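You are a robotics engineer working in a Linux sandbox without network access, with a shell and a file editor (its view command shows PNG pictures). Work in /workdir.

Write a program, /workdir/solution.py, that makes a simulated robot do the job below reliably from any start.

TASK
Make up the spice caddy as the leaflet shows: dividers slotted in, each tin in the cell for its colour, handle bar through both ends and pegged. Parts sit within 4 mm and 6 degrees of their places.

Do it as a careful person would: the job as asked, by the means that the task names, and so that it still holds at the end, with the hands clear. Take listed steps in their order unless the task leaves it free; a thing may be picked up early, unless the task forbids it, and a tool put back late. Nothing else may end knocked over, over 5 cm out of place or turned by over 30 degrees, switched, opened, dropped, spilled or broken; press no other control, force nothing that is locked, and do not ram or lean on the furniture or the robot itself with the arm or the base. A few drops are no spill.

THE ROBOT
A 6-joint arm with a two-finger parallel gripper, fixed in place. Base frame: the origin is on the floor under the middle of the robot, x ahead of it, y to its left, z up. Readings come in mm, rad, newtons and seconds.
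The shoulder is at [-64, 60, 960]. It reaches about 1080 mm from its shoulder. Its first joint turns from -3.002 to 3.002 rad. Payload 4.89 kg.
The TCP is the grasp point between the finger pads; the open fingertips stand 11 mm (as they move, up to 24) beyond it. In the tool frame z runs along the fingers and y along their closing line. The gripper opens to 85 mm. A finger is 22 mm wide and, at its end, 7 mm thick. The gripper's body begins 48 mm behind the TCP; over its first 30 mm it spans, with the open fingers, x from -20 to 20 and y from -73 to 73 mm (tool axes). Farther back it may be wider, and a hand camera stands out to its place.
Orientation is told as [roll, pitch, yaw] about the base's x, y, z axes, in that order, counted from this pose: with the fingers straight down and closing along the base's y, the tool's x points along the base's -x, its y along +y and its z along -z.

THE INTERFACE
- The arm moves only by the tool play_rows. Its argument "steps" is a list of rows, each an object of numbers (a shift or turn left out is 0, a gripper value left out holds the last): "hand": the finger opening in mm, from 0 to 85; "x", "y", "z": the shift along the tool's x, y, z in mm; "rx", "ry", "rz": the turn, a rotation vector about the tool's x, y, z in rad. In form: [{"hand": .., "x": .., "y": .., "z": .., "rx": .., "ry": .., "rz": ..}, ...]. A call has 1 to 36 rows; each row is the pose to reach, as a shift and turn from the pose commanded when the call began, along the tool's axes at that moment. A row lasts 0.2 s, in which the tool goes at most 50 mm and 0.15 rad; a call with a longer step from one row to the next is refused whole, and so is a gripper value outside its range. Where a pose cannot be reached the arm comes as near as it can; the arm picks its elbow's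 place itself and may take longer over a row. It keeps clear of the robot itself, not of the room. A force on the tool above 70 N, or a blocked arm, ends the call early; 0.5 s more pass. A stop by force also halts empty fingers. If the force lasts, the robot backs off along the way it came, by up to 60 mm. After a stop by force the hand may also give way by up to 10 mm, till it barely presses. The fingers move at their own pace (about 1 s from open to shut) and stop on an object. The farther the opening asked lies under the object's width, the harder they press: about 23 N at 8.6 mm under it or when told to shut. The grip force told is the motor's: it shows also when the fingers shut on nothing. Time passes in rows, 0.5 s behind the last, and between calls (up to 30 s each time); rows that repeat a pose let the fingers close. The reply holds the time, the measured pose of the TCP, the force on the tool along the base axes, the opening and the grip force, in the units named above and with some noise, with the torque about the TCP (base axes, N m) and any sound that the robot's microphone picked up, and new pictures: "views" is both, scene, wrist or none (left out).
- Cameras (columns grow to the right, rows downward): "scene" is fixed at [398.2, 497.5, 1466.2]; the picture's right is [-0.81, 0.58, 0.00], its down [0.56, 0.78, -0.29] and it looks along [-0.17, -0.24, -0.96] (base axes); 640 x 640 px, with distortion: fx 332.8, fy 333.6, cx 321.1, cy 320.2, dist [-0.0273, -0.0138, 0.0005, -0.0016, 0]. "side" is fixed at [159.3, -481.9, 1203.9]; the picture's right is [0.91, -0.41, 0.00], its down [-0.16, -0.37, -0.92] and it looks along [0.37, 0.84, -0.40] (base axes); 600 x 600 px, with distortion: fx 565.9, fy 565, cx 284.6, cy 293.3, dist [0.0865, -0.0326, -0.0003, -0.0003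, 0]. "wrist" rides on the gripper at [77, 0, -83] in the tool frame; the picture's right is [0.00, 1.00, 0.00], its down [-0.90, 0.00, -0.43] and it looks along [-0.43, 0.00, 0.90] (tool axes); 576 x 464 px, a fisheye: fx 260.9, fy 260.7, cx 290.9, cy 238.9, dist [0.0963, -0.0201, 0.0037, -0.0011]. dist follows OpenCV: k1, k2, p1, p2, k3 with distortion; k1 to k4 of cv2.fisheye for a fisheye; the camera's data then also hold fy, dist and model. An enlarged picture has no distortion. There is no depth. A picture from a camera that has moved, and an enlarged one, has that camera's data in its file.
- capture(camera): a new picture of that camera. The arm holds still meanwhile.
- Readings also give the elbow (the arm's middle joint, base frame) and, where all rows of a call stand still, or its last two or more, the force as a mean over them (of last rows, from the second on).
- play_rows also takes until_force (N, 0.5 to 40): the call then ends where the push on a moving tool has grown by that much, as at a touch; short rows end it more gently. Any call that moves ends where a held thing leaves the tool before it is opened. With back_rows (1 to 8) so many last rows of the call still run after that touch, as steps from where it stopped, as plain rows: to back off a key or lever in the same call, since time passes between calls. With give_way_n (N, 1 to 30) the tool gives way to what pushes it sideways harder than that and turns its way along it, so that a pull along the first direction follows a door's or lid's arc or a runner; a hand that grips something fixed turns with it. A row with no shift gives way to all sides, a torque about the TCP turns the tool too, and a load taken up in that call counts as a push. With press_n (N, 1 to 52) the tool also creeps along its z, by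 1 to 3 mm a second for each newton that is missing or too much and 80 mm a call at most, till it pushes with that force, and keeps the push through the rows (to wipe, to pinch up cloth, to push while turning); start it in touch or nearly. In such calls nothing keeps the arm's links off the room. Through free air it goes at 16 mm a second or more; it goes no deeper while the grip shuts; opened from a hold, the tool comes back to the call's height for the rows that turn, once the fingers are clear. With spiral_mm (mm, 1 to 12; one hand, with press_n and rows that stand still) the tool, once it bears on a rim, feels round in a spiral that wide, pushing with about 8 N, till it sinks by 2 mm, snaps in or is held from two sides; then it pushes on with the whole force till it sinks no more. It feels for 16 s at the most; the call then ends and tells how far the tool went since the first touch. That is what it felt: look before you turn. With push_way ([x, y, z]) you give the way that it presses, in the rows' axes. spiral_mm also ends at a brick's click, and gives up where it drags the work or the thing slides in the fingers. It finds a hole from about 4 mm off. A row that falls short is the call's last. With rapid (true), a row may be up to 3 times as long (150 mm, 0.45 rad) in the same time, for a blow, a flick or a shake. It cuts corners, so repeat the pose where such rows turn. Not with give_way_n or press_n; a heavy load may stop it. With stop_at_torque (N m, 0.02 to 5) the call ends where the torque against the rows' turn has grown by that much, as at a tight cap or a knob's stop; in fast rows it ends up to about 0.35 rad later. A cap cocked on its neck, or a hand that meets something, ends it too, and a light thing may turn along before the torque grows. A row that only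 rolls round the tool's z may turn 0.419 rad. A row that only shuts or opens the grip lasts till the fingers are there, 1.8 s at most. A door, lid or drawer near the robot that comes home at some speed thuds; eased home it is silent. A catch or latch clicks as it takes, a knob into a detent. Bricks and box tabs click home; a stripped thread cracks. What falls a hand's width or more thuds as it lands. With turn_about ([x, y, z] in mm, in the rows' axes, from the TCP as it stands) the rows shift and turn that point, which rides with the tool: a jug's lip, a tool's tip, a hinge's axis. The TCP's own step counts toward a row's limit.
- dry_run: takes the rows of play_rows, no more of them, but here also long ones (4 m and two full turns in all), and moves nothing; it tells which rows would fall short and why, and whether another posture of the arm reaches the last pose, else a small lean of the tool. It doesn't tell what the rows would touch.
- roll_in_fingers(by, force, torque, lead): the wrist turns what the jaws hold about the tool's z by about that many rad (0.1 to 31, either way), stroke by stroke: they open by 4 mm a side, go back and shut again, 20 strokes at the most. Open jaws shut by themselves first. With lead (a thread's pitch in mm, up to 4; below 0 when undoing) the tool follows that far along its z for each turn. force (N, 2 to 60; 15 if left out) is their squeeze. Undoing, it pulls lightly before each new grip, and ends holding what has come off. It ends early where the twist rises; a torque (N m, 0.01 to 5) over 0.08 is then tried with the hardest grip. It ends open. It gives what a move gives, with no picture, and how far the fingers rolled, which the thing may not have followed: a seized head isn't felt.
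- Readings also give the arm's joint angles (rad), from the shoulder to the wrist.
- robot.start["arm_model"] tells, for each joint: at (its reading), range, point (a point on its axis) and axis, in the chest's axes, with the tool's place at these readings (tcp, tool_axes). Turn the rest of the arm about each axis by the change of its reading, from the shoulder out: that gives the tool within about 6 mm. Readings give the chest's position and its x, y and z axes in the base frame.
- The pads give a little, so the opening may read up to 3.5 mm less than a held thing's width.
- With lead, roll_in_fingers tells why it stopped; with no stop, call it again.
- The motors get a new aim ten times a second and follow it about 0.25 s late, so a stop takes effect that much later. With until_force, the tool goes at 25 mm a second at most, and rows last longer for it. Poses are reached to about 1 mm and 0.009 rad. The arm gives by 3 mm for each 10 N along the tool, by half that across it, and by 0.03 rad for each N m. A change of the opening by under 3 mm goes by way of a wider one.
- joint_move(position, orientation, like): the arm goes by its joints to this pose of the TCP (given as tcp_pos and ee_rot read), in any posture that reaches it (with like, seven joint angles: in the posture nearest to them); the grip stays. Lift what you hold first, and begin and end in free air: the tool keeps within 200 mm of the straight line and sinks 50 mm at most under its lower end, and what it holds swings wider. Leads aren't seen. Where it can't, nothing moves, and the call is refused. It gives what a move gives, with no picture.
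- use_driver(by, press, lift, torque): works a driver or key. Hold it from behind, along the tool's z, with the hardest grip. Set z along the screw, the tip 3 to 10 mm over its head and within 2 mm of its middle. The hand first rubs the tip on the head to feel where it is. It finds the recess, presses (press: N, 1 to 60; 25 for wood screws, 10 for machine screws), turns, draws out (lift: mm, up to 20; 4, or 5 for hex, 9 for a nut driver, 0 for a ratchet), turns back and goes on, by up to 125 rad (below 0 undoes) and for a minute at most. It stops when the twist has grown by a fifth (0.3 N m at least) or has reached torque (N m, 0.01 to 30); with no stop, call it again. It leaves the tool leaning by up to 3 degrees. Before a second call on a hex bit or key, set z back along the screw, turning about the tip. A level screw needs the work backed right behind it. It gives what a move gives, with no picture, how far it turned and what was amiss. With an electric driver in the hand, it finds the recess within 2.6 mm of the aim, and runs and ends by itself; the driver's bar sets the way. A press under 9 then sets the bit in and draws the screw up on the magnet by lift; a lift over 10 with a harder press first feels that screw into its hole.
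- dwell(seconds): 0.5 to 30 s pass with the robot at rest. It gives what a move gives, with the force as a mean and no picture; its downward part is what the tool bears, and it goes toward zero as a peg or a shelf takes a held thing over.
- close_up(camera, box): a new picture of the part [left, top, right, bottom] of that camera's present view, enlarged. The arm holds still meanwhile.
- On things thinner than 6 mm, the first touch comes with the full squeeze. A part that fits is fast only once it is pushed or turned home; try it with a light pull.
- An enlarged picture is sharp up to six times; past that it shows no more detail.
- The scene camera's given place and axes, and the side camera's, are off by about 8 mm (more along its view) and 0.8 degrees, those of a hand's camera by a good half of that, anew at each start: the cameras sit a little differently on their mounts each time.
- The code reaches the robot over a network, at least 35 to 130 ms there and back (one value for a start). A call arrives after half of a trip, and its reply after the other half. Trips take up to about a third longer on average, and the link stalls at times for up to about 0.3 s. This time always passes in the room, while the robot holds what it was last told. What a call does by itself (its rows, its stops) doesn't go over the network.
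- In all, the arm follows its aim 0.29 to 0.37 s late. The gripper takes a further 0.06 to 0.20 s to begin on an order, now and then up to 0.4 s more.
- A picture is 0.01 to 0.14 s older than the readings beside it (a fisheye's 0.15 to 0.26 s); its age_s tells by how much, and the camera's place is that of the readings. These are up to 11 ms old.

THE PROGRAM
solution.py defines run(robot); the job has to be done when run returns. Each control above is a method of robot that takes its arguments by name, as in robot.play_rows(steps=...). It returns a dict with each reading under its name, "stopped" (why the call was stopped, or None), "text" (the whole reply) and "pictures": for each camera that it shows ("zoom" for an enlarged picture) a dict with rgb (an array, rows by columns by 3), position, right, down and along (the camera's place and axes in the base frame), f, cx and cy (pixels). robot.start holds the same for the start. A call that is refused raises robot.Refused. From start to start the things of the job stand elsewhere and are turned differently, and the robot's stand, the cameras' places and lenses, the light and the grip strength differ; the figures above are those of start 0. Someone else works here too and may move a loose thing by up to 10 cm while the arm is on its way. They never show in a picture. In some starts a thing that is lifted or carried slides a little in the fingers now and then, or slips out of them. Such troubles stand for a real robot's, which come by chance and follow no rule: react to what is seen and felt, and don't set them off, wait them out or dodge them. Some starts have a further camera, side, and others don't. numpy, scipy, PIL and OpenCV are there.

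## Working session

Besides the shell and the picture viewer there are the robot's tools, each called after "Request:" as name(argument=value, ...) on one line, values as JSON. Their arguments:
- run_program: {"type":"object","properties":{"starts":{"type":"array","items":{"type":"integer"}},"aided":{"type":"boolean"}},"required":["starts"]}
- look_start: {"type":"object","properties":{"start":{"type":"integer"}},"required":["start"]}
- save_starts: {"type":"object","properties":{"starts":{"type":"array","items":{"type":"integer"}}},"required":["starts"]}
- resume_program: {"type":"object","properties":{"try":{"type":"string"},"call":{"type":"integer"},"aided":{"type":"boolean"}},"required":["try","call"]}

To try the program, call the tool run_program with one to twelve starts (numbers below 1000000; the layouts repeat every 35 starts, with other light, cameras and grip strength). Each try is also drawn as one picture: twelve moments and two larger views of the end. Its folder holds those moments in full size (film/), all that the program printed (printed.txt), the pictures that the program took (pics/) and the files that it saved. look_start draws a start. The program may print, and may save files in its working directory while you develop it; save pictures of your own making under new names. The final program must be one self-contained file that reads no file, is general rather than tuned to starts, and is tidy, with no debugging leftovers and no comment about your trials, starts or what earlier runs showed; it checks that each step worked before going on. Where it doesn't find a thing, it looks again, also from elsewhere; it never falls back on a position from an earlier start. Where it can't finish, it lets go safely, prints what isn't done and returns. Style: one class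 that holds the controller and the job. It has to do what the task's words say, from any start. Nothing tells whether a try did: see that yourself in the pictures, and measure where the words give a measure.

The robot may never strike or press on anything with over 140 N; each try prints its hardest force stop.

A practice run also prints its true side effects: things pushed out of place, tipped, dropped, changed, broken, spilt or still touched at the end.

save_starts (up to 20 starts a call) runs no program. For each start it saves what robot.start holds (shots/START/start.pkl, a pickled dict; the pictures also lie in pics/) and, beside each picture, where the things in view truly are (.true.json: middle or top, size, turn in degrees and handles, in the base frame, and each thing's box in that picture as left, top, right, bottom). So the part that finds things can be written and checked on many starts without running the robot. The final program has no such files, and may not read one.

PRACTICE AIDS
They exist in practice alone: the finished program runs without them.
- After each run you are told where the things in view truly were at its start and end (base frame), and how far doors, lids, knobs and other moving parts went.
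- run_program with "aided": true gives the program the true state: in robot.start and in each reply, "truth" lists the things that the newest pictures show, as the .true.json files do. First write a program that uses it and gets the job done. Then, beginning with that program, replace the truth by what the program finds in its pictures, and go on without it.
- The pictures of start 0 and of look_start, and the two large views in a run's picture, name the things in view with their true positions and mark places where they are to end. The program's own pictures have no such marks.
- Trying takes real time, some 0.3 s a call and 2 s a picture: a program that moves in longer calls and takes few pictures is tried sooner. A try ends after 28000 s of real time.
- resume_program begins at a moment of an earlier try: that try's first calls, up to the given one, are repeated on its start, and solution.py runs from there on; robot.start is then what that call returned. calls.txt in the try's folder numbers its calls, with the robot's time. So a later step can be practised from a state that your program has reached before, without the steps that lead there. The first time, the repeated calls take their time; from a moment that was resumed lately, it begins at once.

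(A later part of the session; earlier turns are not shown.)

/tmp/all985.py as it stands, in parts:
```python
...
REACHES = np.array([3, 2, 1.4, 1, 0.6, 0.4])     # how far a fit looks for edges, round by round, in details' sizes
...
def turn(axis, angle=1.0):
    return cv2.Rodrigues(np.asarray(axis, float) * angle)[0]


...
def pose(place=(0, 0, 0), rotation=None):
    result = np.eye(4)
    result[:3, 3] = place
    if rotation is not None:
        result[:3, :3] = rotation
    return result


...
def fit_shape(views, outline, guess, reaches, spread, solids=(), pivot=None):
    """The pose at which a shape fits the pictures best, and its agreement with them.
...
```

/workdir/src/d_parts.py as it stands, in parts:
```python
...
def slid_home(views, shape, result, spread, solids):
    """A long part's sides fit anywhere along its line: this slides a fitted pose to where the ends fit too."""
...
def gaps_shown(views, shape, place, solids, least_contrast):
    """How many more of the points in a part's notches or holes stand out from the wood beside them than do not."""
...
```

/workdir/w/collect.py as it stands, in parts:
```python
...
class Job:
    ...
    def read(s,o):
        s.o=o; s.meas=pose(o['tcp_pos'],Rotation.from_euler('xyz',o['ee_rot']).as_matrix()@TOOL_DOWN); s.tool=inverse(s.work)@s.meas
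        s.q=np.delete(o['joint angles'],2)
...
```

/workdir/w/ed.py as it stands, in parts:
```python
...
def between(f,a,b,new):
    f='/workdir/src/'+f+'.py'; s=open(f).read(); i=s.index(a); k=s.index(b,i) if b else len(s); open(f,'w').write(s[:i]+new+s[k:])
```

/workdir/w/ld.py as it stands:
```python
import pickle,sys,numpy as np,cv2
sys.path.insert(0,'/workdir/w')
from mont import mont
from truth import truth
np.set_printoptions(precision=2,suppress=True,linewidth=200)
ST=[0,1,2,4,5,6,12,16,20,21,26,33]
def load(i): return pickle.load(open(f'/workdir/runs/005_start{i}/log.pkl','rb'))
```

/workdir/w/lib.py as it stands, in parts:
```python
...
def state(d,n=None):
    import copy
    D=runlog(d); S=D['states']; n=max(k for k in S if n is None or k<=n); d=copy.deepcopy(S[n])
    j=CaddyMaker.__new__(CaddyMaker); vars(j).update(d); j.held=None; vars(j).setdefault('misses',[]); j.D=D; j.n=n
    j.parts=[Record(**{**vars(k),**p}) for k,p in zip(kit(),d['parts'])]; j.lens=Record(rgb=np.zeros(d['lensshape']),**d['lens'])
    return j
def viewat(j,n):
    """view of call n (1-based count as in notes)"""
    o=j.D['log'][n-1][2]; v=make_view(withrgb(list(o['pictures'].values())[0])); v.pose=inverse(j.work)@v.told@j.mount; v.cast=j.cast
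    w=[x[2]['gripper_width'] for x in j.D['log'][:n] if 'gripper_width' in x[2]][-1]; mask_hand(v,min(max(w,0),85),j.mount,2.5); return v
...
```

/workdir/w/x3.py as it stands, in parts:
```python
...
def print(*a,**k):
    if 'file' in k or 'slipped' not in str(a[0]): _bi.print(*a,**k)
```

```bash
cd /workdir; cat src/c_edge.py; cat src/b_view.py
```

```text
# ---------------------------------------------------------------- fitting shapes to edges

def along_edges(segments, step):
    """Points along straight edges, each followed by its edge's direction."""
    rows = []
    for a, b in np.asarray(segments, float):
        count = max(1, round(np.linalg.norm(b - a) / step))
        rows += [np.r_[a + (b - a) * (k + 0.5) / count, unit(b - a)] for k in range(count)]
    return np.array(rows).reshape(-1, 6)


def loop(corners):
    return list(zip(corners, [*corners[1:], corners[0]]))


def frame_edges(x0, x1, y0, y1, z):
    return loop([(x0, y0, z), (x1, y0, z), (x1, y1, z), (x0, y1, z)])


def caddy_edges():
    segments = []
    for s in (1, -1):
        segments += [((s * x, -140, z), (s * x, 140, z)) for x, z in ((69.2, 0), (69.2, RIM_Z))]
        segments += [((s * 57.5, y - 22, RIM_Z), (s * 57.5, y + 22, RIM_Z)) for y in CELL_Y]
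        segments += [((x - 22, s * 142.7, RIM_Z), (x + 22, s * 142.7, RIM_Z)) for x in CELL_X]
        segments += loop([(x, s * END_OUT, z) for x, z in END_OUTLINE])
        segments += loop([(x, s * END_IN, z) for x, z in END_OUTLINE])[1:6]
    return segments


def mat_edges():
    segments = frame_edges(*MAT, 0)
    for (x, y), (dx, dy) in [(stand, SHORT[:2] / 2) for stand in SHORT_STANDS] + [(LONG_STAND, LONG[1::-1] / 2)]:
        segments += frame_edges(x - dx, x + dx, y - dy, y + dy, SHORT[2])
    return segments


CADDY_OUTLINE = along_edges(caddy_edges(), 4)


def placed(t, outline):
    return apply(t, outline[:, :3]), outline[:, 3:] @ t[:3, :3].T


def find_edges(view, place, outline, reach, solids=()):
    """Looks across each point of an outline for the picture's edge, up to `reach` mm to either side.

    Each edge found is told as the normal of its plane through the camera, in the camera's axes.
    """
    outline = outline[in_sight(view, apply(place, outline[:, :3]), solids)] if len(outline) else outline
    if not len(outline):
        return Record(view=view, points=np.zeros((0, 3)), normals=np.zeros((0, 3)), blur=np.zeros(0), tried=0)
    points, tangents = placed(place, outline)
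    eye = view.pose[:3, 3]
    across = unit(np.cross(tangents, points - eye))
    pixels = project(view, points)
    sideways, lengthways = project(view, points + across) - pixels, unit(project(view, points + tangents) - pixels)
    scale = np.maximum(np.linalg.norm(sideways, axis=1), 0.05)
    span = max(2, int(reach * np.median(scale))) + 1
    steps = np.arange(-span - 1.0, span + 2)
    track = pixels[:, None] + unit(sideways)[:, None] * steps[:, None]
    profile = np.mean([sample(view.lab, track + lengthways[:, None] * d) for d in (-2, -1, 0, 1, 2)], 0)
    change = np.linalg.norm(profile[:, 2:] - profile[:, :-2], axis=2)
    inner = change[:, 1:-1]
    merit = (np.minimum(inner, 15) * np.exp(-1.5 * (steps[2:-2] / span) ** 2)
             * (inner >= change[:, 2:]) * (inner > change[:, :-2]) * (inner > 3))
    best = merit.argmax(1)
    before, peak, after = (change[np.arange(len(best)), best + k] for k in range(3))
    offset = (steps[best + 2] + 0.5 * (before - after) / np.minimum(before - 2 * peak + after, -1e-6)) / scale
    normals = unit(np.cross(tangents, points + across * offset[:, None] - eye)) @ view.pose[:3, :3]
    found = merit.max(1) > 0
    return Record(view=view, points=outline[found, :3], normals=normals[found], tried=len(points),
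                  blur=np.hypot(0.16, 0.3 / scale[found]))


def misfit(edges, place, camera=None):
    """How far the model's points lie from the edges found."""
    local = apply(inverse(edges.view.pose if camera is None else camera) @ place, edges.points)
    return np.einsum('ij,ij->i', local, edges.normals)


def settle(errors, x, blur, reach, spread):
    """Robust least squares. `spread` tells how far each unknown may plausibly lie from zero."""
    width = np.maximum(1.5 * blur, reach / 4)
    base = errors(x)
    slopes = np.column_stack([(errors(x + step) - base) * 1000 for step in np.diag(spread) / 1000])
    change = np.zeros(len(x))
    for _ in range(8):
        weights = 0.3 / (width ** 2 + (base + slopes @ change) ** 2)
        change = -np.linalg.solve(slopes.T * weights @ slopes + np.eye(len(x)), slopes.T * weights @ base + x / spread)
    return x + change * spread


def agreement(found, errors):
    """The share of the visible outline that lies on an edge of the pictures."""
    blur = np.concatenate([edges.blur for edges in found])
    return (abs(errors) < 3 * blur).sum() / (sum(edges.tried for edges in found) + 8)


def fit_shape(views, outline, guess, reaches, spread, solids=(), pivot=None):
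    """The pose at which a shape fits the pictures best, and its agreement with them.

    `outline` gives the shape's edges as they are seen from an eye in its own frame. `spread` tells how freely the
    shape may shift along and turn about the axes of `pivot` (the work frame's, if left out).
    """
    x, spread = np.zeros(6), np.maximum(spread, 1e-6)
    pivot = pose(guess[:3, 3]) if pivot is None else pivot
    offset = inverse(pivot) @ guess

    def errors(trial):
        return np.concatenate([misfit(edges, nudged(pivot, trial) @ offset) for edges in found])

    for reach in reaches:
        place = nudged(pivot, x) @ offset
        found = [find_edges(view, place, outline(apply(inverse(place), view.pose[:3, 3])), reach, solids)
                 for view in views]
        x = settle(errors, x, np.concatenate([edges.blur for edges in found]), reach, spread)
    return nudged(pivot, x) @ offset, agreement(found, errors(x))


def closeness(view, outline, place, solids):
    """Like `agreement`, but for one picture and falling off smoothly with the edges' distances."""
    edges = find_edges(view, place, outline(apply(inverse(place), view.pose[:3, 3])), 0.8, solids)
    return np.exp(-(misfit(edges, place) / edges.blur / 2) ** 2).sum() / (edges.tried + 8)


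def calibrate(views, work, reaches):
    """Fits the work frame and the error of the wrist camera's mount to pictures of the caddy and its mat."""
    outline = np.vstack([CADDY_OUTLINE, along_edges(mat_edges(), 12)])
    x, spread = np.zeros(12), np.array([30, 30, 3, 0.002, 0.002, 0.05, 3, 3, 6, 0.007, 0.007, 0.007])

    def camera(view, trial):
        return inverse(nudged(work, trial)) @ nudged(view.told, trial[6:])

    def errors(trial):
        return np.concatenate([misfit(edges, pose(), camera(edges.view, trial)) for edges in found])

    for reach in reaches:
        for view in views:
            view.pose = camera(view, x)
        found = [find_edges(view, pose(), outline, reach, CADDY) for view in views]
        x = settle(errors, x, np.concatenate([edges.blur for edges in found]), reach, spread)
    for view in views:
        view.pose = camera(view, x)
    return nudged(work, x), nudged(pose(), x[6:]), agreement(found, errors(x))


def edge_spectrum(views, grid):
    """The Fourier transform of the directions of the edges that the pictures show on a level grid."""
    total, count = np.zeros(grid.shape[:2], np.complex64), np.full(grid.shape[:2], 0.5, np.float32)
    for view in views:
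        rows, columns = np.nonzero(sample(view.usable, project(view, grid[::8, ::8])))
        if len(rows):
            window = np.s_[8 * max(rows.min() - 1, 0):8 * rows.max() + 8, 8 * max(columns.min() - 1, 0):8 * columns.max() + 8]
            pixels = project(view, grid[window])
            usable = cv2.erode(sample(view.usable, pixels), np.ones((3, 3)))
            dx, dy = np.gradient(sample(cv2.GaussianBlur(view.lab, (3, 3), 0), pixels), axis=(0, 1))
            direction = ((dx + 1j * dy) ** 2).sum(-1)
            total[window] += usable * direction / (abs(direction) + 12)
            count[window] += usable
    return fft.fft2(ndimage.gaussian_filter(total / count, 1.2)[::2, ::2])


def match_edges(views, outline, area, step, yaws):
    """Slides level edges over an area. For each yaw it yields the places and how well the edges match there."""
    grid = plane_grid(area, step / 2, 0.0)
    spectra = {z: edge_spectrum(views, grid + z * Z) for z in np.unique(outline[:, 2])}
    for yaw in yaws:
        points, tangents = placed(pose(rotation=turn(Z, yaw)), outline)
        total = 0
        for z, spectrum in spectra.items():
            level = outline[:, 2] == z
            template = np.zeros_like(spectrum)
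            cells = np.round(points[level, :2] / step).astype(int) % spectrum.shape
            np.add.at(template, tuple(cells.T), -(tangents[level, :2] @ [1, 1j]) ** 2)
            total = total + spectrum * fft.fft2(template).conj()
        yield yaw, grid[::2, ::2], fft.ifft2(total).real / len(outline)


def find_mat(view):
    """The pose of the work frame at which the mat, and the caddy facing the robot on it, match a picture best."""
    outline = along_edges(caddy_edges() + mat_edges(), 6)
    outline = outline[np.isin(outline[:, 2], (0, SHORT[2], RIM_Z)) & (outline[:, 5] == 0)] + [0, 0, MAT_HEIGHT, 0, 0, 0]
    matches = []
    for yaw, grid, score in match_edges([view], outline, (-320, 1600, -1200, 1200), 6, np.radians(np.arange(-120, 120, 1.5))):
        score = score * (abs(np.hypot(grid[..., 0], grid[..., 1]) - 700) < 300) * (grid @ heading(yaw) > 0)
        best = np.unravel_index(score.argmax(), score.shape)
        matches.append((score[best], pose(grid[best] + MAT_HEIGHT * Z, turn(Z, yaw))))
    return max(matches, key=lambda match: match[0])[1]


def find_leaflet(views):
    """The leaflet with the prop behind it, as a solid."""
    outline = along_edges(loop(LEAFLET), 8)
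    views = [view for view in views if in_sight(view, outline[:, :3] + 190 * X).sum() > 10]
    fits = [fit_shape(views, lambda eye: outline, pose((x, y, 0), turn(Z, yaw)), (24, 16, 10, 6, 3, 2),
                      [40, 40, 1, 0, 0.02, 0.2], CADDY)
            for x in (170, 210) for y in (-50, -15, 20) for yaw in (-0.12, 0, 0.12)]
    place = max(fits, key=lambda result: result[1])[0]
    return moved([solid(LEAFLET + [(x, y, TABLE_Z) for x in (-3, 200) for y in (-210, 210)], 2)], place)


# ---------------------------------------------------------------- pictures

def levels(image):
    """The values of an image, which may be kept in whole numbers to save memory."""
    return image / np.float32({np.uint8: 255, np.int16: 100}.get(image.dtype.type, 1))


def make_view(picture):
    """A picture with its camera. `told` is the camera's pose as read, `pose` the best known one."""
    u, _, vt = np.linalg.svd(np.column_stack([picture['right'], picture['down'], picture['along']]))
    told = pose(picture['position'], u @ vt)
    rgb = np.ascontiguousarray(picture['rgb'], np.uint8)
    lab = np.int16(cv2.cvtColor(levels(rgb), cv2.COLOR_RGB2Lab) * [100, 150, 150])
    return Record(rgb=rgb, lab=lab, told=told, pose=told,
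                  focal=np.array([picture['f'], picture.get('fy', picture['f'])]),
                  middle=np.array([picture['cx'], picture['cy']]) - 0.5, model=picture.get('model'),
                  dist=picture.get('dist'), usable=np.full(rgb.shape[:2], 255, np.uint8),
                  brightness=max(np.percentile(levels(rgb[::8, ::8]).max(-1), 75), 0.05), cast=np.ones(3))


def project(view, points, camera=None):
    q = apply(inverse(view.pose if camera is None else camera), points)
    if view.model == 'fisheye':
        radius = np.maximum(np.hypot(q[..., 0], q[..., 1]), 1e-9)
        angle = np.minimum(np.arctan2(radius, q[..., 2]), 1.6)
        flat = q[..., :2] * (angle * np.polyval([*view.dist[::-1], 1], angle ** 2) / radius)[..., None]
    else:
        flat = q[..., :2] / np.maximum(q[..., 2:], 1.0)
        if view.dist is not None:
            k1, k2, p1, p2, k3 = view.dist
            r2 = np.minimum((flat ** 2).sum(-1, keepdims=True), 2.5)
            flat = flat * (np.polyval([k3, k2, k1, 1], r2) + 2 * flat @ [[p2], [p1]]) + r2 * [p2, p1]
    return view.middle + view.focal * flat


def sample(image, pixels):
    """The image's values at pixels of any shape; zero outside."""
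    flat = np.clip(pixels.reshape(-1, 2), -9, 9999).astype(np.float32)
    count = len(flat)
    flat = np.pad(flat, ((0, 256 - count % 256), (0, 0))).reshape(-1, 256, 2)
    values = levels(cv2.remap(image, flat, None, cv2.INTER_LINEAR))
    return values.reshape(-1, *image.shape[2:])[:count].reshape(*pixels.shape[:-1], *image.shape[2:])


def mask_hand(view, opening, mount, spare):
    """Marks the parts of a wrist picture that the gripper or the lens's rim takes up."""
    tip, y = fingertip(opening), opening / 2
    parts = [box_corners((-22, -75, -75), (22, 75, -44))]
    for s in (1, -1):
        parts.append(box_corners((-11 - spare, s * (y - spare), tip - 40), (11 + spare, s * (y + 13 + spare), tip + spare)))
        parts.append(np.vstack([box_corners((-16, s * (y - spare), tip - 45), (16, s * (y + 30), tip - 35 + spare)),
                                box_corners((-22, 0, -70), (22, s * 78, -55))]))
    for corners in parts:
        points = np.vstack([corners * share + corner * (1 - share) for corner in corners for share in (0.5, 1)])
        pixels = np.clip(project(view, points, CAMERA @ mount), -9999, 9999)
        cv2.fillConvexPoly(view.usable, cv2.convexHull(pixels.astype(np.int32)), 0)
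    if view.model == 'fisheye':
        rows, columns = np.indices(view.usable.shape)
        view.usable[np.hypot(columns - view.middle[0], rows - view.middle[1]) > 1.19 * view.focal[0]] = 0


def in_sight(view, points, solids=()):
    return (sample(view.usable, project(view, points)) > 0.99) & ~hidden(points, view.pose[:3, 3], solids)


def plane_grid(rectangle, step, z):
    x, y = np.meshgrid(np.arange(rectangle[0], rectangle[1], step), np.arange(rectangle[2], rectangle[3], step),
                       indexing='ij')
    return np.stack([x, y, np.full(x.shape, z)], -1).astype(float)
```

```bash
cd /workdir/w; cat > t53.py <<'E'
from lib import *
j=state('037_start137',103)
ims=[]
for n in (58,98,103,106,117,129,139,147):
    for m in range(n,n-6,-1):
        if j.D['log'][m-1][2]['pictures']: break
    v=viewat(j,m); im=cv2.resize(v.rgb[...,::-1],(480,400)); cv2.putText(im,str(m),(5,20),0,0.7,(0,0,255),2); ims.append(im); print(m,v.rgb.shape)
cv2.imwrite('o.png',np.vstack([np.hstack(ims[:4]),np.hstack(ims[4:])]))
E
python3 t53.py
```

```text
58 (576, 576, 3)
98 (576, 576, 3)
103 (576, 576, 3)
106 (576, 576, 3)
117 (576, 576, 3)
129 (576, 576, 3)
139 (576, 576, 3)
147 (576, 576, 3)
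```

View /workdir/w/o.png

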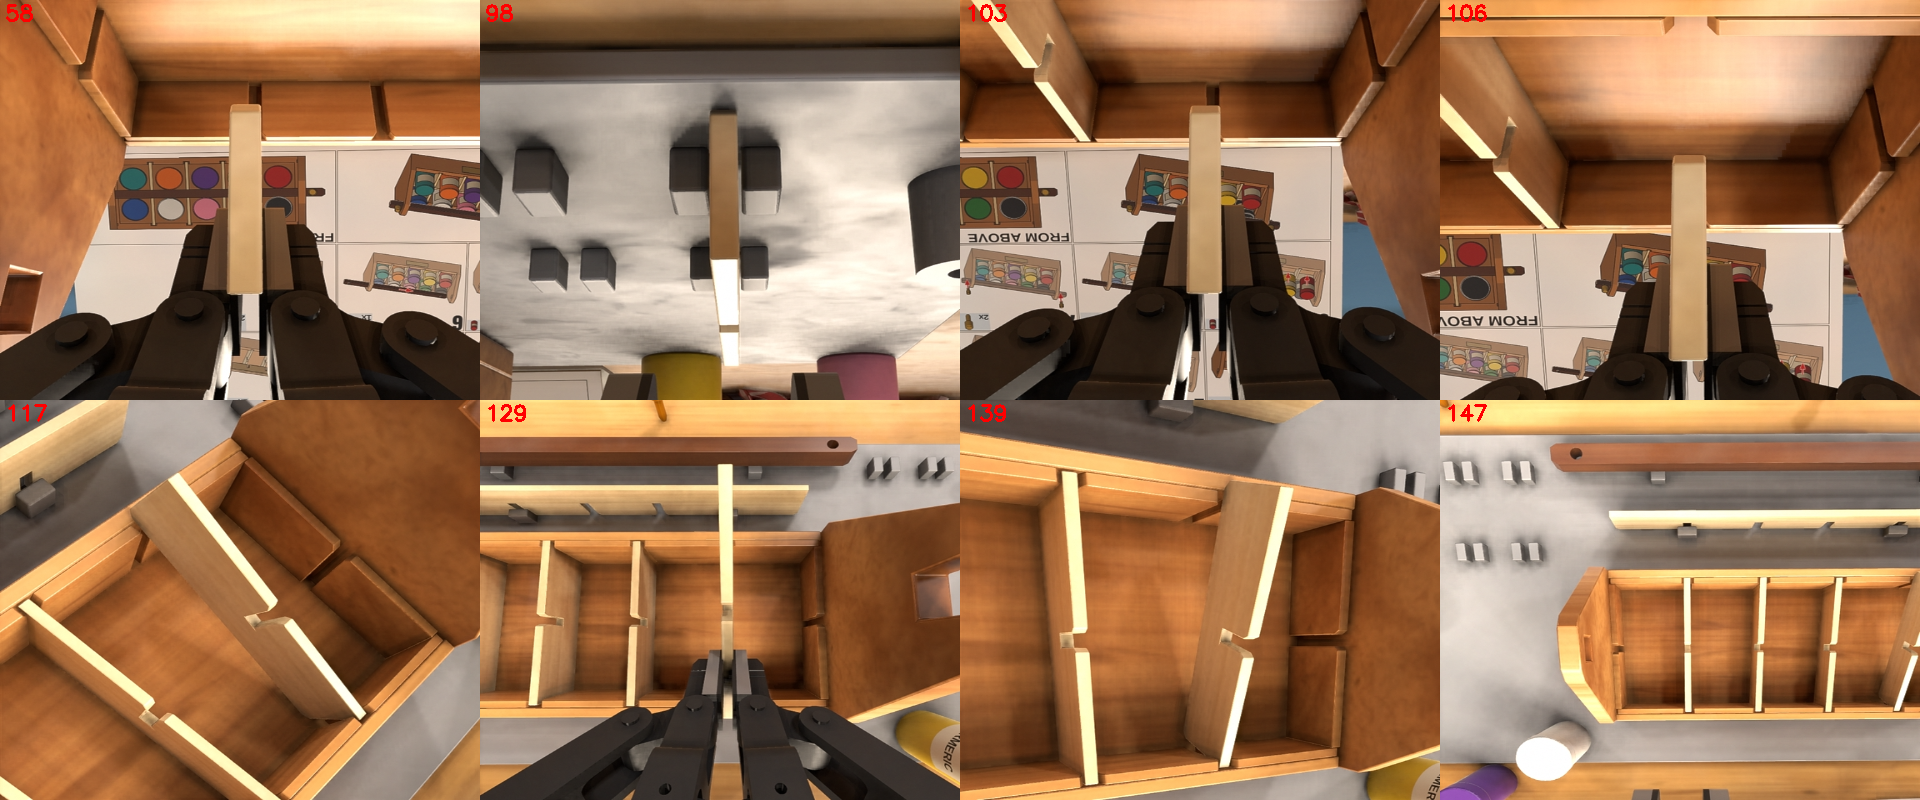

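```bash
cd /workdir; cat src/d_parts.py
```

```text
# ---------------------------------------------------------------- the parts

def flat_outline(corners, segments, step):
    """The visible edges of a convex body with flat faces, as a function of the eye's place."""
    edges, planes = along_edges(segments, step), solid(corners).planes
    on_face = abs(edges[:, :3] @ planes[:, :3].T + planes[:, 3]) < 0.1
    return lambda eye: edges[(on_face & (planes @ [*eye, 1] > 0)).any(1)]


def round_outline(profile, solids, step):
    """The visible edges of a turned body, given by heights and radii, as a function of the eye's place."""
    corners = np.array([(0, 0, profile[0][0]), *((radius, 0, z) for z, radius in profile), (0, 0, profile[-1][0])], float)
    normals = np.cross(Y, unit(np.diff(corners, axis=0)))
    rims = np.array([np.array([corners[k], Y, normals[k - 1], normals[k]]) @ turn(Z, a)
                     for k in range(1, len(normals)) if np.cross(normals[k], normals[k - 1])[1] > 0.5
                     for a in around(int(6.3 * corners[k, 0] / step))])
    sharp = np.einsum('ij,ij->i', rims[:, 2], rims[:, 3]) < 0.5
    flank = along_edges([(a, b) for a, b in zip(corners, corners[1:]) if b[2] - a[2] > 3], step)

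    def outline(eye):
        faces_seen = (np.einsum('ijk,ik->ij', rims[:, 2:], eye - rims[:, 0]) > 0).sum(1)
        rows = rims[(faces_seen == 1) | (sharp & (faces_seen == 2)), :2].reshape(-1, 6)
        cosine = (flank[:, 0] + flank[:, 3] / flank[:, 5] * (eye[2] - flank[:, 2])) / max(np.hypot(*eye[:2]), 1e-6)
        radius, _, z, outward, _, upward = flank[abs(cosine) < 0.8].T
        for side in (1, -1):
            a = np.arctan2(eye[1], eye[0]) + side * np.arccos(cosine[abs(cosine) < 0.8])
            rows = np.vstack([rows, np.column_stack([radius * np.cos(a), radius * np.sin(a), z,
                                                     outward * np.cos(a), outward * np.sin(a), upward])])
        return rows[~hidden(rows[:, :3], eye, solids)] if len(rows) else rows

    return outline


def box_edges(size):
    return [(a, b) for a, b in itertools.combinations(box_corners(-size / 2, size / 2), 2) if (a != b).sum() == 1]


def hold(cost, point, bite, width, tilt=0.0, roll=0.0):
    """A way to hold a part: `point` lies between the pads, `bite` mm above the fingertips, and then all is rolled."""
    tool = pose(rotation=turn(X, roll)) @ pose(point, turn(Y, tilt) @ TOOL_DOWN) @ pose((bite - fingertip(width)) * Z)
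    return Record(cost=cost, tool=tool, width=width)


def low_hold(cost, corner, width, tilt, lying):
    """A hold on a thin part that lies in the given way, with the lowest corner of the pads at `corner`."""
    way = hold(cost, corner + 11 * np.sign(tilt) * np.array([-np.cos(tilt), 0, np.sin(tilt)]), 0, width, tilt)
    way.tool = pose(rotation=lying.T) @ way.tool
    return way


def flanks(axis, stations):
    """Points on an axis, each with its direction and with how far to either side the part's contour shows."""
    return [np.r_[along * axis, axis, side * radius] for along, radius in stations for side in (1, -1)]


def rest(rotation, height, level, contour, yaws, beyond=0.0):
    """A way for a part to rest, with the contour that it then shows `level` mm over its origin.

    Crosswise marks `beyond` its ends count against edges that run on farther than the part's own would.
    """
    edges = along_edges(loop([(x, y, level) for x, y in contour]), 1.5)
    marks = [(x + np.sign(x) * (6 + d), y, level, *Y) for x, y in contour for d in np.arange(0, beyond, 2)]
    return Record(rotation=rotation, height=height, edges=np.vstack([edges, *marks]), yaws=yaws)


def oblong(length, width):
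    return np.array([(-1, -1), (1, -1), (1, 1), (-1, 1)]) * [length / 2, width / 2]


def ring(radius):
    return [radius * heading(a)[:2] for a in around(28)]


def box_paint(size):
    return np.array([np.r_[x * size[0] * X + normal * size / 2, normal]
                     for x in np.linspace(-0.42, 0.42, 24) for normal in (Y, -Y, Z, -Z)])


def round_paint(radius, heights, top):
    return np.array([np.r_[radius * heading(a) + z * Z, heading(a)] for z in heights for a in around(24)]
                    + [np.r_[radius / 2 * heading(a) + top * Z, Z] for a in around(6)])


def divider_shape(size, notches, side):
    corners, yaws = box_corners(-size / 2, size / 2), around(int(size[0] / 2)) / 2
    segments = box_edges(size) + [((x + dx, y, 0), (x + dx, y, side * 18))
                                  for x in notches for dx in (-3, 3) for y in (-2.5, 2.5)]
    crossings = [*oblong(size[0], 36), *((x + dx, side * 18) for x in notches for dx in (-5.2, 5.2))]
    segments += [((x, y - 0.1, z), (x, y + 0.1, z)) for x, z in crossings for y in np.linspace(-1.4, 1.4, 3)]
    bodies, palm = [solid(corners)], hand_skin(36)[hand_skin(36)[:, 2] < -45]
    across = [low_hold(abs(x) / 25 + 3 * abs(tilt) + 12 * abs(lean),
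                       np.array([x, 0, -1.4 - 18 * abs(np.sin(lean))]), 36 * np.cos(lean) + 5 * abs(np.sin(lean)), tilt,
                       turn(X, side * np.pi / 2 + lean))
              for x in np.arange(-3, 4) * 15 for tilt in np.arange(-4, 5) * 0.21 for side in (1, -1)
              for lean in np.arange(-3, 4) * 0.17]
    return Record(
        bodies=bodies, skin=box_skin(-size / 2, size / 2, 12), outline=flat_outline(corners, segments, 3),
        paint=box_paint(size), detail=2.5, turns=around(2), lookalike=END_FOR_END,
        gaps=np.array([np.r_[x + dx, 0, side * 18, side * Z] for x in notches for dx in (-2, -1, 0, 1, 2)]
                      + [np.r_[x, 2.5 * s, side * z, s * Y] for x in notches for s in (1, -1) for z in (7, 11, 15)]),
        sketch=np.array([np.r_[x * size[0], 0, z, X, 0] for x in np.linspace(-0.44, 0.44, 6) for z in (-18, 18)]
                        + [np.r_[x * size[0], 0, z, Z, 0] for x in (-0.5, 0.5) for z in (-9, 0, 9)]),
        rests=[rest(np.eye(3), 18, 18, oblong(size[0], 5), yaws, 25)],
        falls=[rest(turn(X, np.pi / 2), height, 2.5, oblong(size[0], 36), yaws, 25) for height in (2.5, 15)],
        holds=[hold(abs(x) / 15 + 4 * abs(tilt) + extra, (x, 0, z), bite, 5, tilt)
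               for x in (0, -14, 14, -26, 26, -34, 34) for tilt in np.arange(-6, 7) * 0.14 if x * tilt >= 0
               for z, bite, extra in ((9, 10, 0), (13, 4, 10))],
        side_holds=[way for way in across if clearance(apply(way.tool, palm), bodies) > 4]
        + [hold(3, (s * 14, 0, 9), 10, 5, s * tilt, np.pi) for s in (1, -1) for tilt in (0.5, 0.75)])


def bar_shape():
    main = BAR - [10, 0, 0]
    corners = np.vstack([box_corners(-main / 2, main / 2), box_corners((-190, -5, -5), (190, 5, 5))])
    segments = [(a, b) for a, b in box_edges(main) if a[0] != b[0]]
    for s in (1, -1):
        segments += loop([(s * 190, y, z) for y, z in oblong(10, 10)])
        for z in (-8, 8):
            segments += loop([4.5 * heading(a) + [s * PEG_HOLE, 0, z] for a in around(16)])
    holds, side_holds = ([hold(abs(x - 24) / 10 + 5 * abs(tilt) + extra, (s * x, 0, 0), bite, 16, tilt, roll)
                          for x in (24, 45, 70, 100) for s in (1, -1) for roll in rolls
                          for tilt, bite, extra in ((0, 5.5, 0), (-0.3, 5.5, 0), (0.3, 5.5, 0), (0, 2, 6), (0, -3, 22))]
                         for rolls in ([0], (np.pi / 2, -np.pi / 2)))
    return Record(
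        bodies=[solid(corners)], skin=box_skin(-BAR / 2, BAR / 2, 10), outline=flat_outline(corners, segments, 4),
        paint=box_paint(BAR), detail=4.0, turns=around(2), lookalike=pose(rotation=turn(X, np.pi / 4)),
        gaps=np.array([np.r_[3 * heading(a) + [s * PEG_HOLE, 0, 8], Z] for s in (1, -1) for a in around(8)]),
        sketch=np.array(flanks(X, [(x, 9.5) for x in np.linspace(-182, 182, 9)])), holds=holds, side_holds=side_holds,
        rests=[rest(np.eye(3), height, 8, oblong(376, 16), around(200) / 2, 70) for height in (8, 18)], falls=[])


def tin_shape():
    bodies = [solid(round_skin(TIN, 7))]
    return Record(
        bodies=bodies, skin=round_skin(TIN, 12), outline=round_outline(TIN_PROFILE, bodies, 3),
        paint=round_paint(21.5, (-28, -20, -12, 32), 40), detail=3.0, turns=around(60), lookalike=END_FOR_END,
        sketch=np.array(flanks(Z, [(z, 21.6) for z in (-30, -10, 10, 30)])
                        + [np.r_[21 * heading(a) + z * Z, heading(a + np.pi / 2), 0] for a in around(6) for z in (-39, 39)]),
        rests=[rest(np.eye(3), 40, 39.5, ring(22), [0.0]), rest(LYING, 21.7, 3, oblong(81, 44), around(24) / 2)],
        falls=[rest(np.eye(3), FLOOR_Z + 40, 39.5, ring(22), [0.0])]
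        + [rest(LYING, height + 21.7, 3, oblong(81, 44), around(24) / 2) for height in (12, RIM_Z)],
        holds=[hold(4 * abs(tilt) + extra, (0, 0, z), bite, 44, tilt)
               for tilt in np.arange(-7, 8) * 0.15 for z, bite, extra in ((28, 12, 0), (31, 7, 3))]
        + [hold(20, (0, 0, 34), 3, 44, side * tilt) for tilt in np.arange(8, 17) * 0.05 for side in (1, -1)],
        side_holds=[hold(3 * abs(tilt) + abs(z) / 20 + extra, (0, 0, z), bite, 44, side * np.pi / 2 + tilt)
                    for tilt in np.arange(-4, 5) * 0.23 for side in (1, -1) for z in (0, -25, 25)
                    for bite, extra in ((10, 0), (5, 3))]
        + [hold(extra, (0, 0, -31 * side * np.sign(tilt)), bite, 44, side * np.pi / 2 + tilt)
           for tilt in np.r_[-9:0, 1:10] * 0.075 for side in (1, -1) for bite, extra in ((5, 10), (2.5, 24))]
        + [Record(cost=5 + 2 * shy, tool=pose(rotation=turn(X, side * np.pi / 2)) @ pose(-(1 + 12 * shy) * Z), width=80)
           for side in (1, -1) for shy in (0, 1)])


def peg_shape():
    bodies, side = [solid(round_skin([section], 4), 3) for section in PEG], [(-32, 3), (-8, 4), (-8, 7), (8, 7)]
    return Record(
        bodies=bodies, skin=round_skin(PEG, 6), outline=round_outline(PEG_PROFILE, bodies, 1.5),
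        paint=round_paint(6.8, (-4, 2), 8), detail=2.0, turns=around(36), lookalike=pose(-24 * Z) @ END_FOR_END,
        sketch=np.array(flanks(Z, [(-28, 3), (-21, 3.9), (-13, 3.9), (-5, 6.8), (0, 6.8), (5, 6.8)])),
        rests=[rest(np.eye(3), 32, 7, ring(6.6), [0.0]),
               rest(LYING, 7, 0, side + [(x, -y) for x, y in side[::-1]], around(32))], falls=[],
        holds=[hold(abs(x) / 4 + 5 * abs(tilt), (x, 0, 2), 7, 14, tilt) for x in (0, -4, 4) for tilt in np.arange(-4, 5) * 0.22]
        + mirrored([low_hold(6, -5.5 * Z, 14, tilt, LYING) for tilt in (0.55, 0.75, 0.95)]),
        side_holds=mirrored([low_hold(3 * abs(tilt) + extra, -depth * Z, 14, tilt, LYING)
                             for tilt in (0, -0.4, 0.4, -0.8, 0.8) for depth, extra in ((5, 0), (2.5 + 4 * abs(tilt), 10))]
                            + [low_hold(4, np.array([-21, 0, -5.5]), 8, -0.78, LYING)]
                            + [low_hold(10, np.array([0, -12, -5.5]), 39.5, tilt, turn(Z, np.pi / 2) @ LYING)
                               for tilt in (0, 0.5)]))


def mirrored(holds):
    """Each hold with the hand's camera on either side."""
    return [Record(cost=way.cost, tool=way.tool @ pose(rotation=turn(Z, angle)), width=way.width)
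            for way in holds for angle in around(2)]


END_FOR_END, LYING = pose(rotation=turn(X, np.pi)), turn(Y, np.pi / 2)
SHAPES = {'short divider': divider_shape(SHORT, [0], 1), 'long divider': divider_shape(LONG, SLOTS, -1),
          'tin': tin_shape(), 'bar': bar_shape(), 'peg': peg_shape()}


def face_up(place):
    """A pose of the bar, rolled by quarter turns so that its z is uppermost."""
    return max((place @ pose(rotation=turn(X, roll)) for roll in around(4)), key=lambda rolled: rolled[2, 2])


def part_solids(part):
    return moved(part.shape.bodies, part.pose)


@contextmanager
def supposing(part, place):
    """Puts a part elsewhere (or, given None, nowhere) for the sake of a plan."""
    real, part.pose = part.pose, place
    try:
        yield
    finally:
        part.pose = real


# ---------------------------------------------------------------- finding the parts

def guesses(views, shape, resting, area):
    """The poses in an area at which the pictures most look like a part that rests in the given way."""
    result, rim = [], abs(resting.edges[:, :2]).max() * np.array([-1, 1, -1, 1])
    for z in (0.0, TABLE_Z):
        best, yaws = -1.0, 0.0
        outline = resting.edges + [0, 0, z + resting.height, 0, 0, 0]
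        for yaw, grid, score in match_edges(views, outline, area + rim, shape.detail, resting.yaws):
            best, yaws = np.maximum(score, best), np.where(score > best, yaw, yaws)
        borne = within(MAT, grid, -8) if z == 0 else within(TABLE, grid) & ~within(MAT, grid, 20)
        peaks = borne & within(area, grid) & (best == ndimage.maximum_filter(best, 5)) & (best > 0.06)
        result += zip(best[peaks], grid[peaks] + (z + resting.height) * Z, yaws[peaks])
    result.sort(key=lambda guess: -guess[0])
    return [pose(place, turn(Z, yaw) @ resting.rotation) for _, place, yaw in result[:120]]


def colour_seen(views, paint, place, solids):
    """The usual colour of points on a surface, each given with its normal, against the pictures' brightness.

    Points that are overexposed to white count as off-white.
    """
    off_white = np.array([[0.9, 0.85, 0.75]])
    samples = [off_white]
    for view in views:
        points, normals = placed(place, paint)
        facing = np.einsum('ij,ij->i', normals, unit(view.pose[:3, 3] - points)) > 0.22
        rgb = sample(view.rgb, project(view, points[facing & in_sight(view, points, solids)]))
        samples += [rgb[np.median(rgb, 1) < 0.85] / (view.brightness * view.cast),
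                    off_white.repeat((rgb.min(1) > 0.8).sum() // 2, 0)]
    return np.median(np.vstack(samples), 0)


def colour_error(rgb, name):
    def spot(hue, saturation, lightness):
        chroma = saturation * np.minimum(1, lightness / 0.35) * np.exp(1j * np.radians(hue))
        return np.stack([chroma.real, chroma.imag, 0.3 * np.log(lightness + 0.05)], -1)

    hsv = cv2.cvtColor(np.float32(rgb).reshape(1, -1, 3), cv2.COLOR_RGB2HSV)[0]
    return np.linalg.norm(spot(*hsv.T) - spot(*COLOURS[name]), axis=-1).reshape(np.shape(rgb)[:-1])[()]


def clues(view, colours, blur, known):
    """Maps of a picture's edge directions and of its likeness to the colours, blanked where known solids show."""
    down, right = np.gradient(cv2.GaussianBlur(levels(view.lab), (3, 3), 0), axis=(0, 1))
    direction = ((right + 1j * down) ** 2).sum(-1)
    direction /= -abs(direction) - 20
    rgb = levels(view.rgb)
    error = np.min([colour_error(rgb / (view.brightness * view.cast), name) for name in colours], 0)
    likeness = np.maximum(np.exp(-(error / 0.28) ** 2), 0.8 * (rgb.min(-1) > 0.85))
    maps = np.float32(np.dstack([direction.real, direction.imag, likeness]) * levels(view.usable)[..., None])
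    for body in known:
        cv2.fillConvexPoly(maps, cv2.convexHull(np.int32(np.clip(project(view, body.corners), -9999, 9999))), (0, 0, 0.2))
    return cv2.GaussianBlur(maps, (0, 0), blur * view.focal[0] / SEARCH_DISTANCE)


def free_guesses(views, shape, colours, area, known):
    """Poses at any height and lean at which the pictures look like a part.

    The part's sketch is hung at random on short lines that all pictures show as edges, and then climbs uphill.
    """
    def edge_merit(points, tangents, radii):
        total = 0
        for view, image in zip(views, maps):
            contour = points + radii * unit(np.cross(tangents, points - view.pose[:3, 3]))
            pixels = project(view, contour)
            directions = (unit(project(view, contour + tangents) - pixels) @ [1, -1j]) ** 2
            total += (sample(image, pixels) @ [1, 1j, 0] * directions).real
        return total

    def colour_merit(points):
        return 0.4 * sum(sample(image, project(view, points))[..., 2] for view, image in zip(views, maps))

    def merit(places, rotations):
        points, tangents, inner = (np.swapaxes(rotations @ rows.T, 1, 2) for rows in (sketch[:, :3], sketch[:, 3:6], core))
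        return (edge_merit(places[:, None] + points, tangents, sketch[:, 6:]).mean(1)
                + colour_merit(places[:, None] + inner).mean(1))

    def frames(axes):
        sides = unit(np.cross(axes, chance.normal(size=axes.shape)))
        return np.stack([axes, sides, np.cross(axes, sides)], -1)

    def hang_sketches():
        points = chance.uniform([area[0], area[2], 0], [area[1], area[3], 1], (60000, 3))
        points[:, 2] = ground(points) + chance.exponential(35, len(points))
        tangents = unit(chance.normal(size=points.shape) * chance.choice([(1, 1, 0.05), (1, 1, 0.7)], len(points)))
        best = np.argsort(-edge_merit(points, tangents, 0) - 0.5 * colour_merit(points))[:750].repeat(8)
        strokes = chance.choice(sketch, len(best))
        own = frames(strokes[:, 3:6] * chance.choice([-1, 1], (len(best), 1)))
        turns = frames(tangents[best]) @ np.swapaxes(own, 1, 2)
        origins = points[best] - np.einsum('nij,nj->ni', turns, strokes[:, :3] + strokes[:, 6:] * own[..., 1])
        return origins, turns, merit(origins, turns)

    chance, sketch, extent = np.random.default_rng(0), shape.sketch, abs(shape.skin).max(0)
    core, levers = np.unique(sketch[:, :3] * (1 - 7 / np.maximum(extent, 20)), axis=0), np.sqrt(extent @ extent - extent ** 2)
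    maps = [clues(view, colours, 0.8 * shape.detail, known) for view in views]
    places, rotations, merits = map(np.concatenate, zip(*(hang_sketches() for _ in range(20))))
    for count, step in [(8000, 5)] * 10 + [(2000, 3)] * 30 + [(500, 1.5)] * 50:
        kept = np.argsort(-merits)
        kept = kept[np.sort(np.unique(places[kept] // shape.detail @ [1, 1e3, 1e6], return_index=True)[1])][:count]
        places, rotations, merits = places[kept], rotations[kept], merits[kept]
        x = chance.normal(0, step, (len(kept), 6)) * (chance.random((len(kept), 6)) < 0.4)
        moves = (places + np.einsum('nij,nj->ni', rotations, x[:, :3] * np.maximum(1, extent / 30)),
                 rotations @ Rotation.from_rotvec(x[:, 3:] / levers).as_matrix())
        trial = merit(*moves)
        better = trial > merits
        places[better], rotations[better], merits[better] = moves[0][better], moves[1][better], trial[better]
    result = []
    for k in np.argsort(-merits):
        if all(np.linalg.norm(places[k] - other[:3, 3]) > 2.5 * shape.detail for other in result):
            result.append(pose(places[k], rotations[k]))
    return result


def showing(views, shape, place):
    return [view for view in views if in_sight(view, apply(place, shape.skin[::5])).any()]


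def credit(result):
    """How believable a fitted pose is: parts are seldom upside down."""
    place, fit = result
    return fit - 0.15 * (place[2, 2] < -0.9)


def slid_home(views, shape, result, spread, solids):
    """A long part's sides fit anywhere along its line: this slides a fitted pose to where the ends fit too."""
    best, length = result, np.ptp(shape.skin[:, 0])
    if length > 100 and 0.45 < result[1] < 0.88:
        for step in np.repeat([length / 8, -length / 8, 14, -14], 2):
            other = fit_shape(views, shape.outline, best[0] @ pose(step * X), shape.detail * REACHES, spread, solids)
            best = max(best, other, key=lambda option: option[1])
    return best if best[1] > result[1] + 0.06 else result


def gaps_shown(views, shape, place, solids, least_contrast):
    """How many more of the points in a part's notches or holes stand out from the wood beside them than do not."""
    points, normals = placed(place, shape.gaps)
    rows, total = np.array([points + step * place[:3, 0] for step in (0, -10, 10)]), 0.0
    for view in views:
        seen = np.einsum('ij,ij->i', normals, unit(view.pose[:3, 3] - points)) > 0.35
        seen &= np.all([in_sight(view, row, solids) for row in rows], 0)
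        inside, *beside = sample(view.lab, project(view, rows[:, seen]))
        contrast = (np.linalg.norm(beside - inside, axis=-1) / (np.linalg.norm(beside, axis=-1) + 10)).min(0)
        total += np.minimum(contrast / least_contrast - 1, 1).sum()
    return total


def settle_side(part, views, solids):
    """Turns a divider's pose over if the pictures show its notches in the other edge."""
    if 'divider' in part.kind:
        own, other = (gaps_shown(views, part.shape, part.pose @ side, solids, 0.05) for side in (pose(), END_FOR_END))
        if other > own + 4:
            note('FLIPPED', part.name, own, other)
            part.pose = part.pose @ END_FOR_END


def sightings(views, shape, colours, hunches, solids, count):
    """Where the pictures bear out guesses at parts of a shape in one of the colours, the surest first.

    Each hunch is a list of poses, how far they may be off in angle and how deep they may lie in known solids.
    """
    def likely(place, overlap, tolerance):
        middle = place[:3, 3]
        if not within(TABLE, middle) or middle[2] < TABLE_Z or clearance(middle[None], solids) < 7 - overlap:
            return False
        if clearance(apply(place, shape.skin), solids) < -overlap:
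            return False
        seen = showing(views, shape, place)
        rgb = colour_seen(seen, shape.paint, place, solids)
        return (min(colour_error(rgb, name) for name in colours) < tolerance
                and sum(in_sight(view, apply(place, shape.skin), solids).mean() for view in seen) > 1)

    found = []
    for poses, lean, overlap in hunches:
        for guess in itertools.islice((place for place in poses if likely(place, 14, 0.4)), count):
            seen, spread = showing(views, shape, guess), [5, 5, 5, lean, lean, lean]
            fits = [fit_shape(seen, shape.outline, start, shape.detail * REACHES, spread, solids)
                    for start in (guess, guess @ shape.lookalike)]
            place, fit = slid_home(seen, shape, max(fits, key=credit), spread, solids)
            if fit > 0.55 and likely(place, overlap, 0.33):
                found.append(Record(pose=place, fit=fit, rgb=colour_seen(seen, shape.paint, place, solids), shape=shape))
    distinct = []
    for sighting in sorted(found, key=lambda sighting: -credit((sighting.pose, sighting.fit))):
        if all(clearance(apply(sighting.pose, shape.skin * 0.7), part_solids(other)) > 0 for other in distinct):
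            distinct.append(sighting)
    return distinct


def goal(route, near, sidesteps=(), rank=0, rest=None, slack=7.5):
    """A place to put a part, with the route there: where careful moving begins, where the last look is taken, and on.

    A part that is held up within `near` of the end has arrived; otherwise the `sidesteps` are tried. `rank` tells how
    many more moves the part may need from there, and `rest` how it settles when the fingers open by `slack`.
    """
    return Record(route=route, near=near, rank=rank, rest=route[-1] if rest is None else rest, slack=slack,
                  offsets=[0 * X] * (1 if rank else 2) + [side * step for step in sidesteps for side in (1, -1)],
                  cost=None if rank else 0)


def from_above(place, rises=(45, 20, 0)):
    return [shifted(place, rise * Z) for rise in rises]


def into_hole(seat, rank):
    """The goals for a peg: pushed home, or let go part of the way in where the hand has no room to go lower."""
    return [goal(from_above(seat, (60, 33, drop)), 12 - drop / 2, [2.5 * Y, 2.5 * X], rank, seat) for drop in (0, 10, 15)]


def kit():
    """The parts in the order of the leaflet's steps, each with its seat in the caddy's frame."""
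    def part(kind, name, colour, place, yaw=0.0):
        return Record(kind=kind, name=name, colour=colour, shape=SHAPES[kind], seat=pose(place, turn(Z, yaw)),
                      pose=None, last=None, done=False)

    parts = [part('short divider', f'short divider {k + 1}', 'birch', (0, y, FLOOR_Z + 18)) for k, y in enumerate(SLOTS)]
    parts.append(part('long divider', 'long divider', 'birch', (0, 0, FLOOR_Z + 18), np.pi / 2))
    parts += [part('tin', f'{colour} tin', colour, (x, y, FLOOR_Z + 40))
              for x, row in zip(CELL_X, ROWS) for y, colour in zip(CELL_Y, row)]
    parts.append(part('bar', 'handle bar', 'walnut', (0, 0, HOLE_Z), np.pi / 2))
    return parts + [part('peg', f'{side} peg', 'brass', (0, y, HOLE_Z + 16))
                    for side, y in (('right', -PEG_HOLE), ('left', PEG_HOLE))]
```

```bash
cd /workdir; python3 - <<'E'
import glob,re,collections,numpy as np
S=collections.defaultdict(list)
for f in sorted(glob.glob('runs/03[4-7]_start*/notes.txt'))+sorted(glob.glob('runs/02[4-9]_start*/notes.txt')):
    L=open(f).read().splitlines()
    for i,l in enumerate(L):
        m=re.match(r'\[(\d+)\] measure (.*?) \[.*\] ([\d.]+) (\d+)$',l)
        if not m: continue
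        n,name,fit,k=m.groups()
        if any(x.startswith(f'[{n}] seated? {name}') for x in L[i:i+40]):
            kind=re.sub(r' \d$','',name); kind='tin' if 'tin' in kind else 'peg' if 'peg' in kind else kind
            S[kind,min(int(k),4)].append((float(fit),f.split('/')[1],n))
for k in sorted(S):
    v=sorted(S[k]); print(k,len(v),np.percentile([x[0] for x in v],[5,50]).round(2),[(a,b.replace('_start','/'),c) for a,b,c in v[:5]])
E
grep -n "LEVEL\|FREELY\|REACHES" src/a_geom.py
```

```text
('handle bar', 1) 35 [0.84 0.87] [(0.79, '037/131', '557'), (0.83, '037/132', '362'), (0.84, '024/79', '354'), (0.84, '036/110', '468'), (0.84, '036/127', '401')]
('handle bar', 3) 9 [0.79 0.81] [(0.79, '034/105', '364'), (0.8, '034/105', '427'), (0.8, '034/105', '469'), (0.8, '034/105', '511'), (0.81, '034/105', '490')]
('handle bar', 4) 52 [0.94 0.95] [(0.92, '036/108', '466'), (0.93, '036/108', '788'), (0.93, '036/124', '395'), (0.94, '036/124', '353'), (0.94, '036/130', '424')]
('long divider', 1) 29 [0.95 0.96] [(0.94, '024/73', '140'), (0.95, '034/105', '168'), (0.95, '034/128', '198'), (0.95, '036/124', '138'), (0.95, '036/129', '141')]
('long divider', 3) 2 [0.88 0.91] [(0.88, '037/136', '153'), (0.94, '024/85', '131')]
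('long divider', 4) 23 [0.89 0.95] [(0.83, '034/122', '152'), (0.89, '036/110', '155'), (0.9, '034/110', '150'), (0.92, '034/105', '180'), (0.92, '037/136', '165')]
('peg', 1) 55 [0.67 0.83] [(0.63, '034/127', '629'), (0.63, '034/128', '473'), (0.66, '024/88', '379'), (0.67, '034/127', '644'), (0.67, '036/130', '377')]
('peg', 2) 8 [0.71 0.8 ] [(0.67, '036/130', '457'), (0.78, '036/129', '442'), (0.79, '034/122', '428'), (0.79, '036/108', '446'), (0.8, '036/133', '395')]
('peg', 3) 53 [0.68 0.81] [(0.56, '036/108', '466'), (0.62, '036/130', '424'), (0.66, '036/130', '424'), (0.7, '036/110', '541'), (0.71, '036/130', '404')]
('short divider', 1) 122 [0.89 0.92] [(0.6, '037/137', '119'), (0.86, '024/84', '96'), (0.87, '024/88', '66'), (0.88, '024/79', '100'), (0.88, '037/131', '68')]
('short divider', 3) 13 [0.61 0.93] [(0.57, '037/137', '117'), (0.64, '034/128', '71'), (0.66, '037/137', '139'), (0.84, '037/134', '101'), (0.9, '034/105', '141')]
('short divider', 4) 96 [0.82 0.89] [(0.5, '037/137', '151'), (0.8, '037/136', '133'), (0.81, '036/124', '123'), (0.81, '036/124', '123'), (0.82, '034/110', '123')]
('tin', 1) 300 [0.79 0.91] [(0.72, '034/128', '289'), (0.74, '024/85', '146'), (0.74, '034/106', '165'), (0.74, '034/125', '166'), (0.74, '037/131', '296')]
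('tin', 3) 105 [0.76 0.87] [(0.62, '034/105', '669'), (0.72, '036/105', '353'), (0.74, '034/116', '405'), (0.75, '034/116', '449'), (0.76, '024/74', '217')]
('tin', 4) 713 [0.77 0.86] [(0.54, '034/105', '681'), (0.57, '034/105', '693'), (0.6, '034/105', '669'), (0.65, '036/105', '395'), (0.66, '034/105', '669')]
63:LEVEL, FREELY = (5, 5, 0.4, 0.003, 0.003, 0.05), (4, 4, 3, 0.05, 0.05, 0.05)     # how a part may shift and turn
64:REACHES = np.array([3, 2, 1.4, 1, 0.6, 0.4])     # how far a fit looks for edges, round by round, in details' sizes
```

```bash
cd /workdir/w; cat ed.py; python3 - <<'E'
from ed import *
between('d_parts','def slid_home(','def gaps_shown(','''def eased_home(views, shape, result, spread, solids):
    """A long part half fits at wrong poses too: this slides a fitted pose, and lifts its ends, till all of it fits."""
    best, length = result, np.ptp(shape.skin[:, 0])
    moves = [pose(step * X) for step in np.repeat([length / 8, -length / 8, 14, -14], 2)]
    moves += [pose((a + b) / 2 * Z, turn(Y, (a - b) / length)) for a, b in itertools.product((0, 14, 28), repeat=2)]
    for move in moves if length > 100 else ():
        if 0.45 < best[1] < 0.88:
            other = fit_shape(views, shape.outline, best[0] @ move, shape.detail * REACHES, spread, solids)
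            best = max(best, other, key=lambda option: option[1])
    return best if best[1] > result[1] + 0.06 else result


''')
E
cd ..; sed -i 's/slid_home/eased_home/' src/*.py; grep -n "eased_home" src/*; sed -n '/^def eased_home/,/^def settle_side/p' src/d_parts.py | head -16
```

```text
def sub(f,a,b):
    f='/workdir/src/'+f+'.py'; s=open(f).read(); assert s.count(a)==1,(f,a,s.count(a)); open(f,'w').write(s.replace(a,b))
def between(f,a,b,new):
    f='/workdir/src/'+f+'.py'; s=open(f).read(); i=s.index(a); k=s.index(b,i) if b else len(s); open(f,'w').write(s[:i]+new+s[k:])
src/d_parts.py:325:def eased_home(views, shape, result, spread, solids):
src/d_parts.py:381:            place, fit = eased_home(seen, shape, max(fits, key=credit), spread, solids)
src/n_track.py:119:            place, fit = eased_home(views, part.shape, (place, fit), spread, solids)
def eased_home(views, shape, result, spread, solids):
    """A long part half fits at wrong poses too: this slides a fitted pose, and lifts its ends, till all of it fits."""
    best, length = result, np.ptp(shape.skin[:, 0])
    moves = [pose(step * X) for step in np.repeat([length / 8, -length / 8, 14, -14], 2)]
    moves += [pose((a + b) / 2 * Z, turn(Y, (a - b) / length)) for a, b in itertools.product((0, 14, 28), repeat=2)]
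    for move in moves if length > 100 else ():
        if 0.45 < best[1] < 0.88:
            other = fit_shape(views, shape.outline, best[0] @ move, shape.detail * REACHES, spread, solids)
            best = max(best, other, key=lambda option: option[1])
    return best if best[1] > result[1] + 0.06 else result


def gaps_shown(views, shape, place, solids, least_contrast):
    """How many more of the points in a part's notches or holes stand out from the wood beside them than do not."""
    points, normals = placed(place, shape.gaps)
    rows, total = np.array([points + step * place[:3, 0] for step in (0, -10, 10)]), 0.0
```

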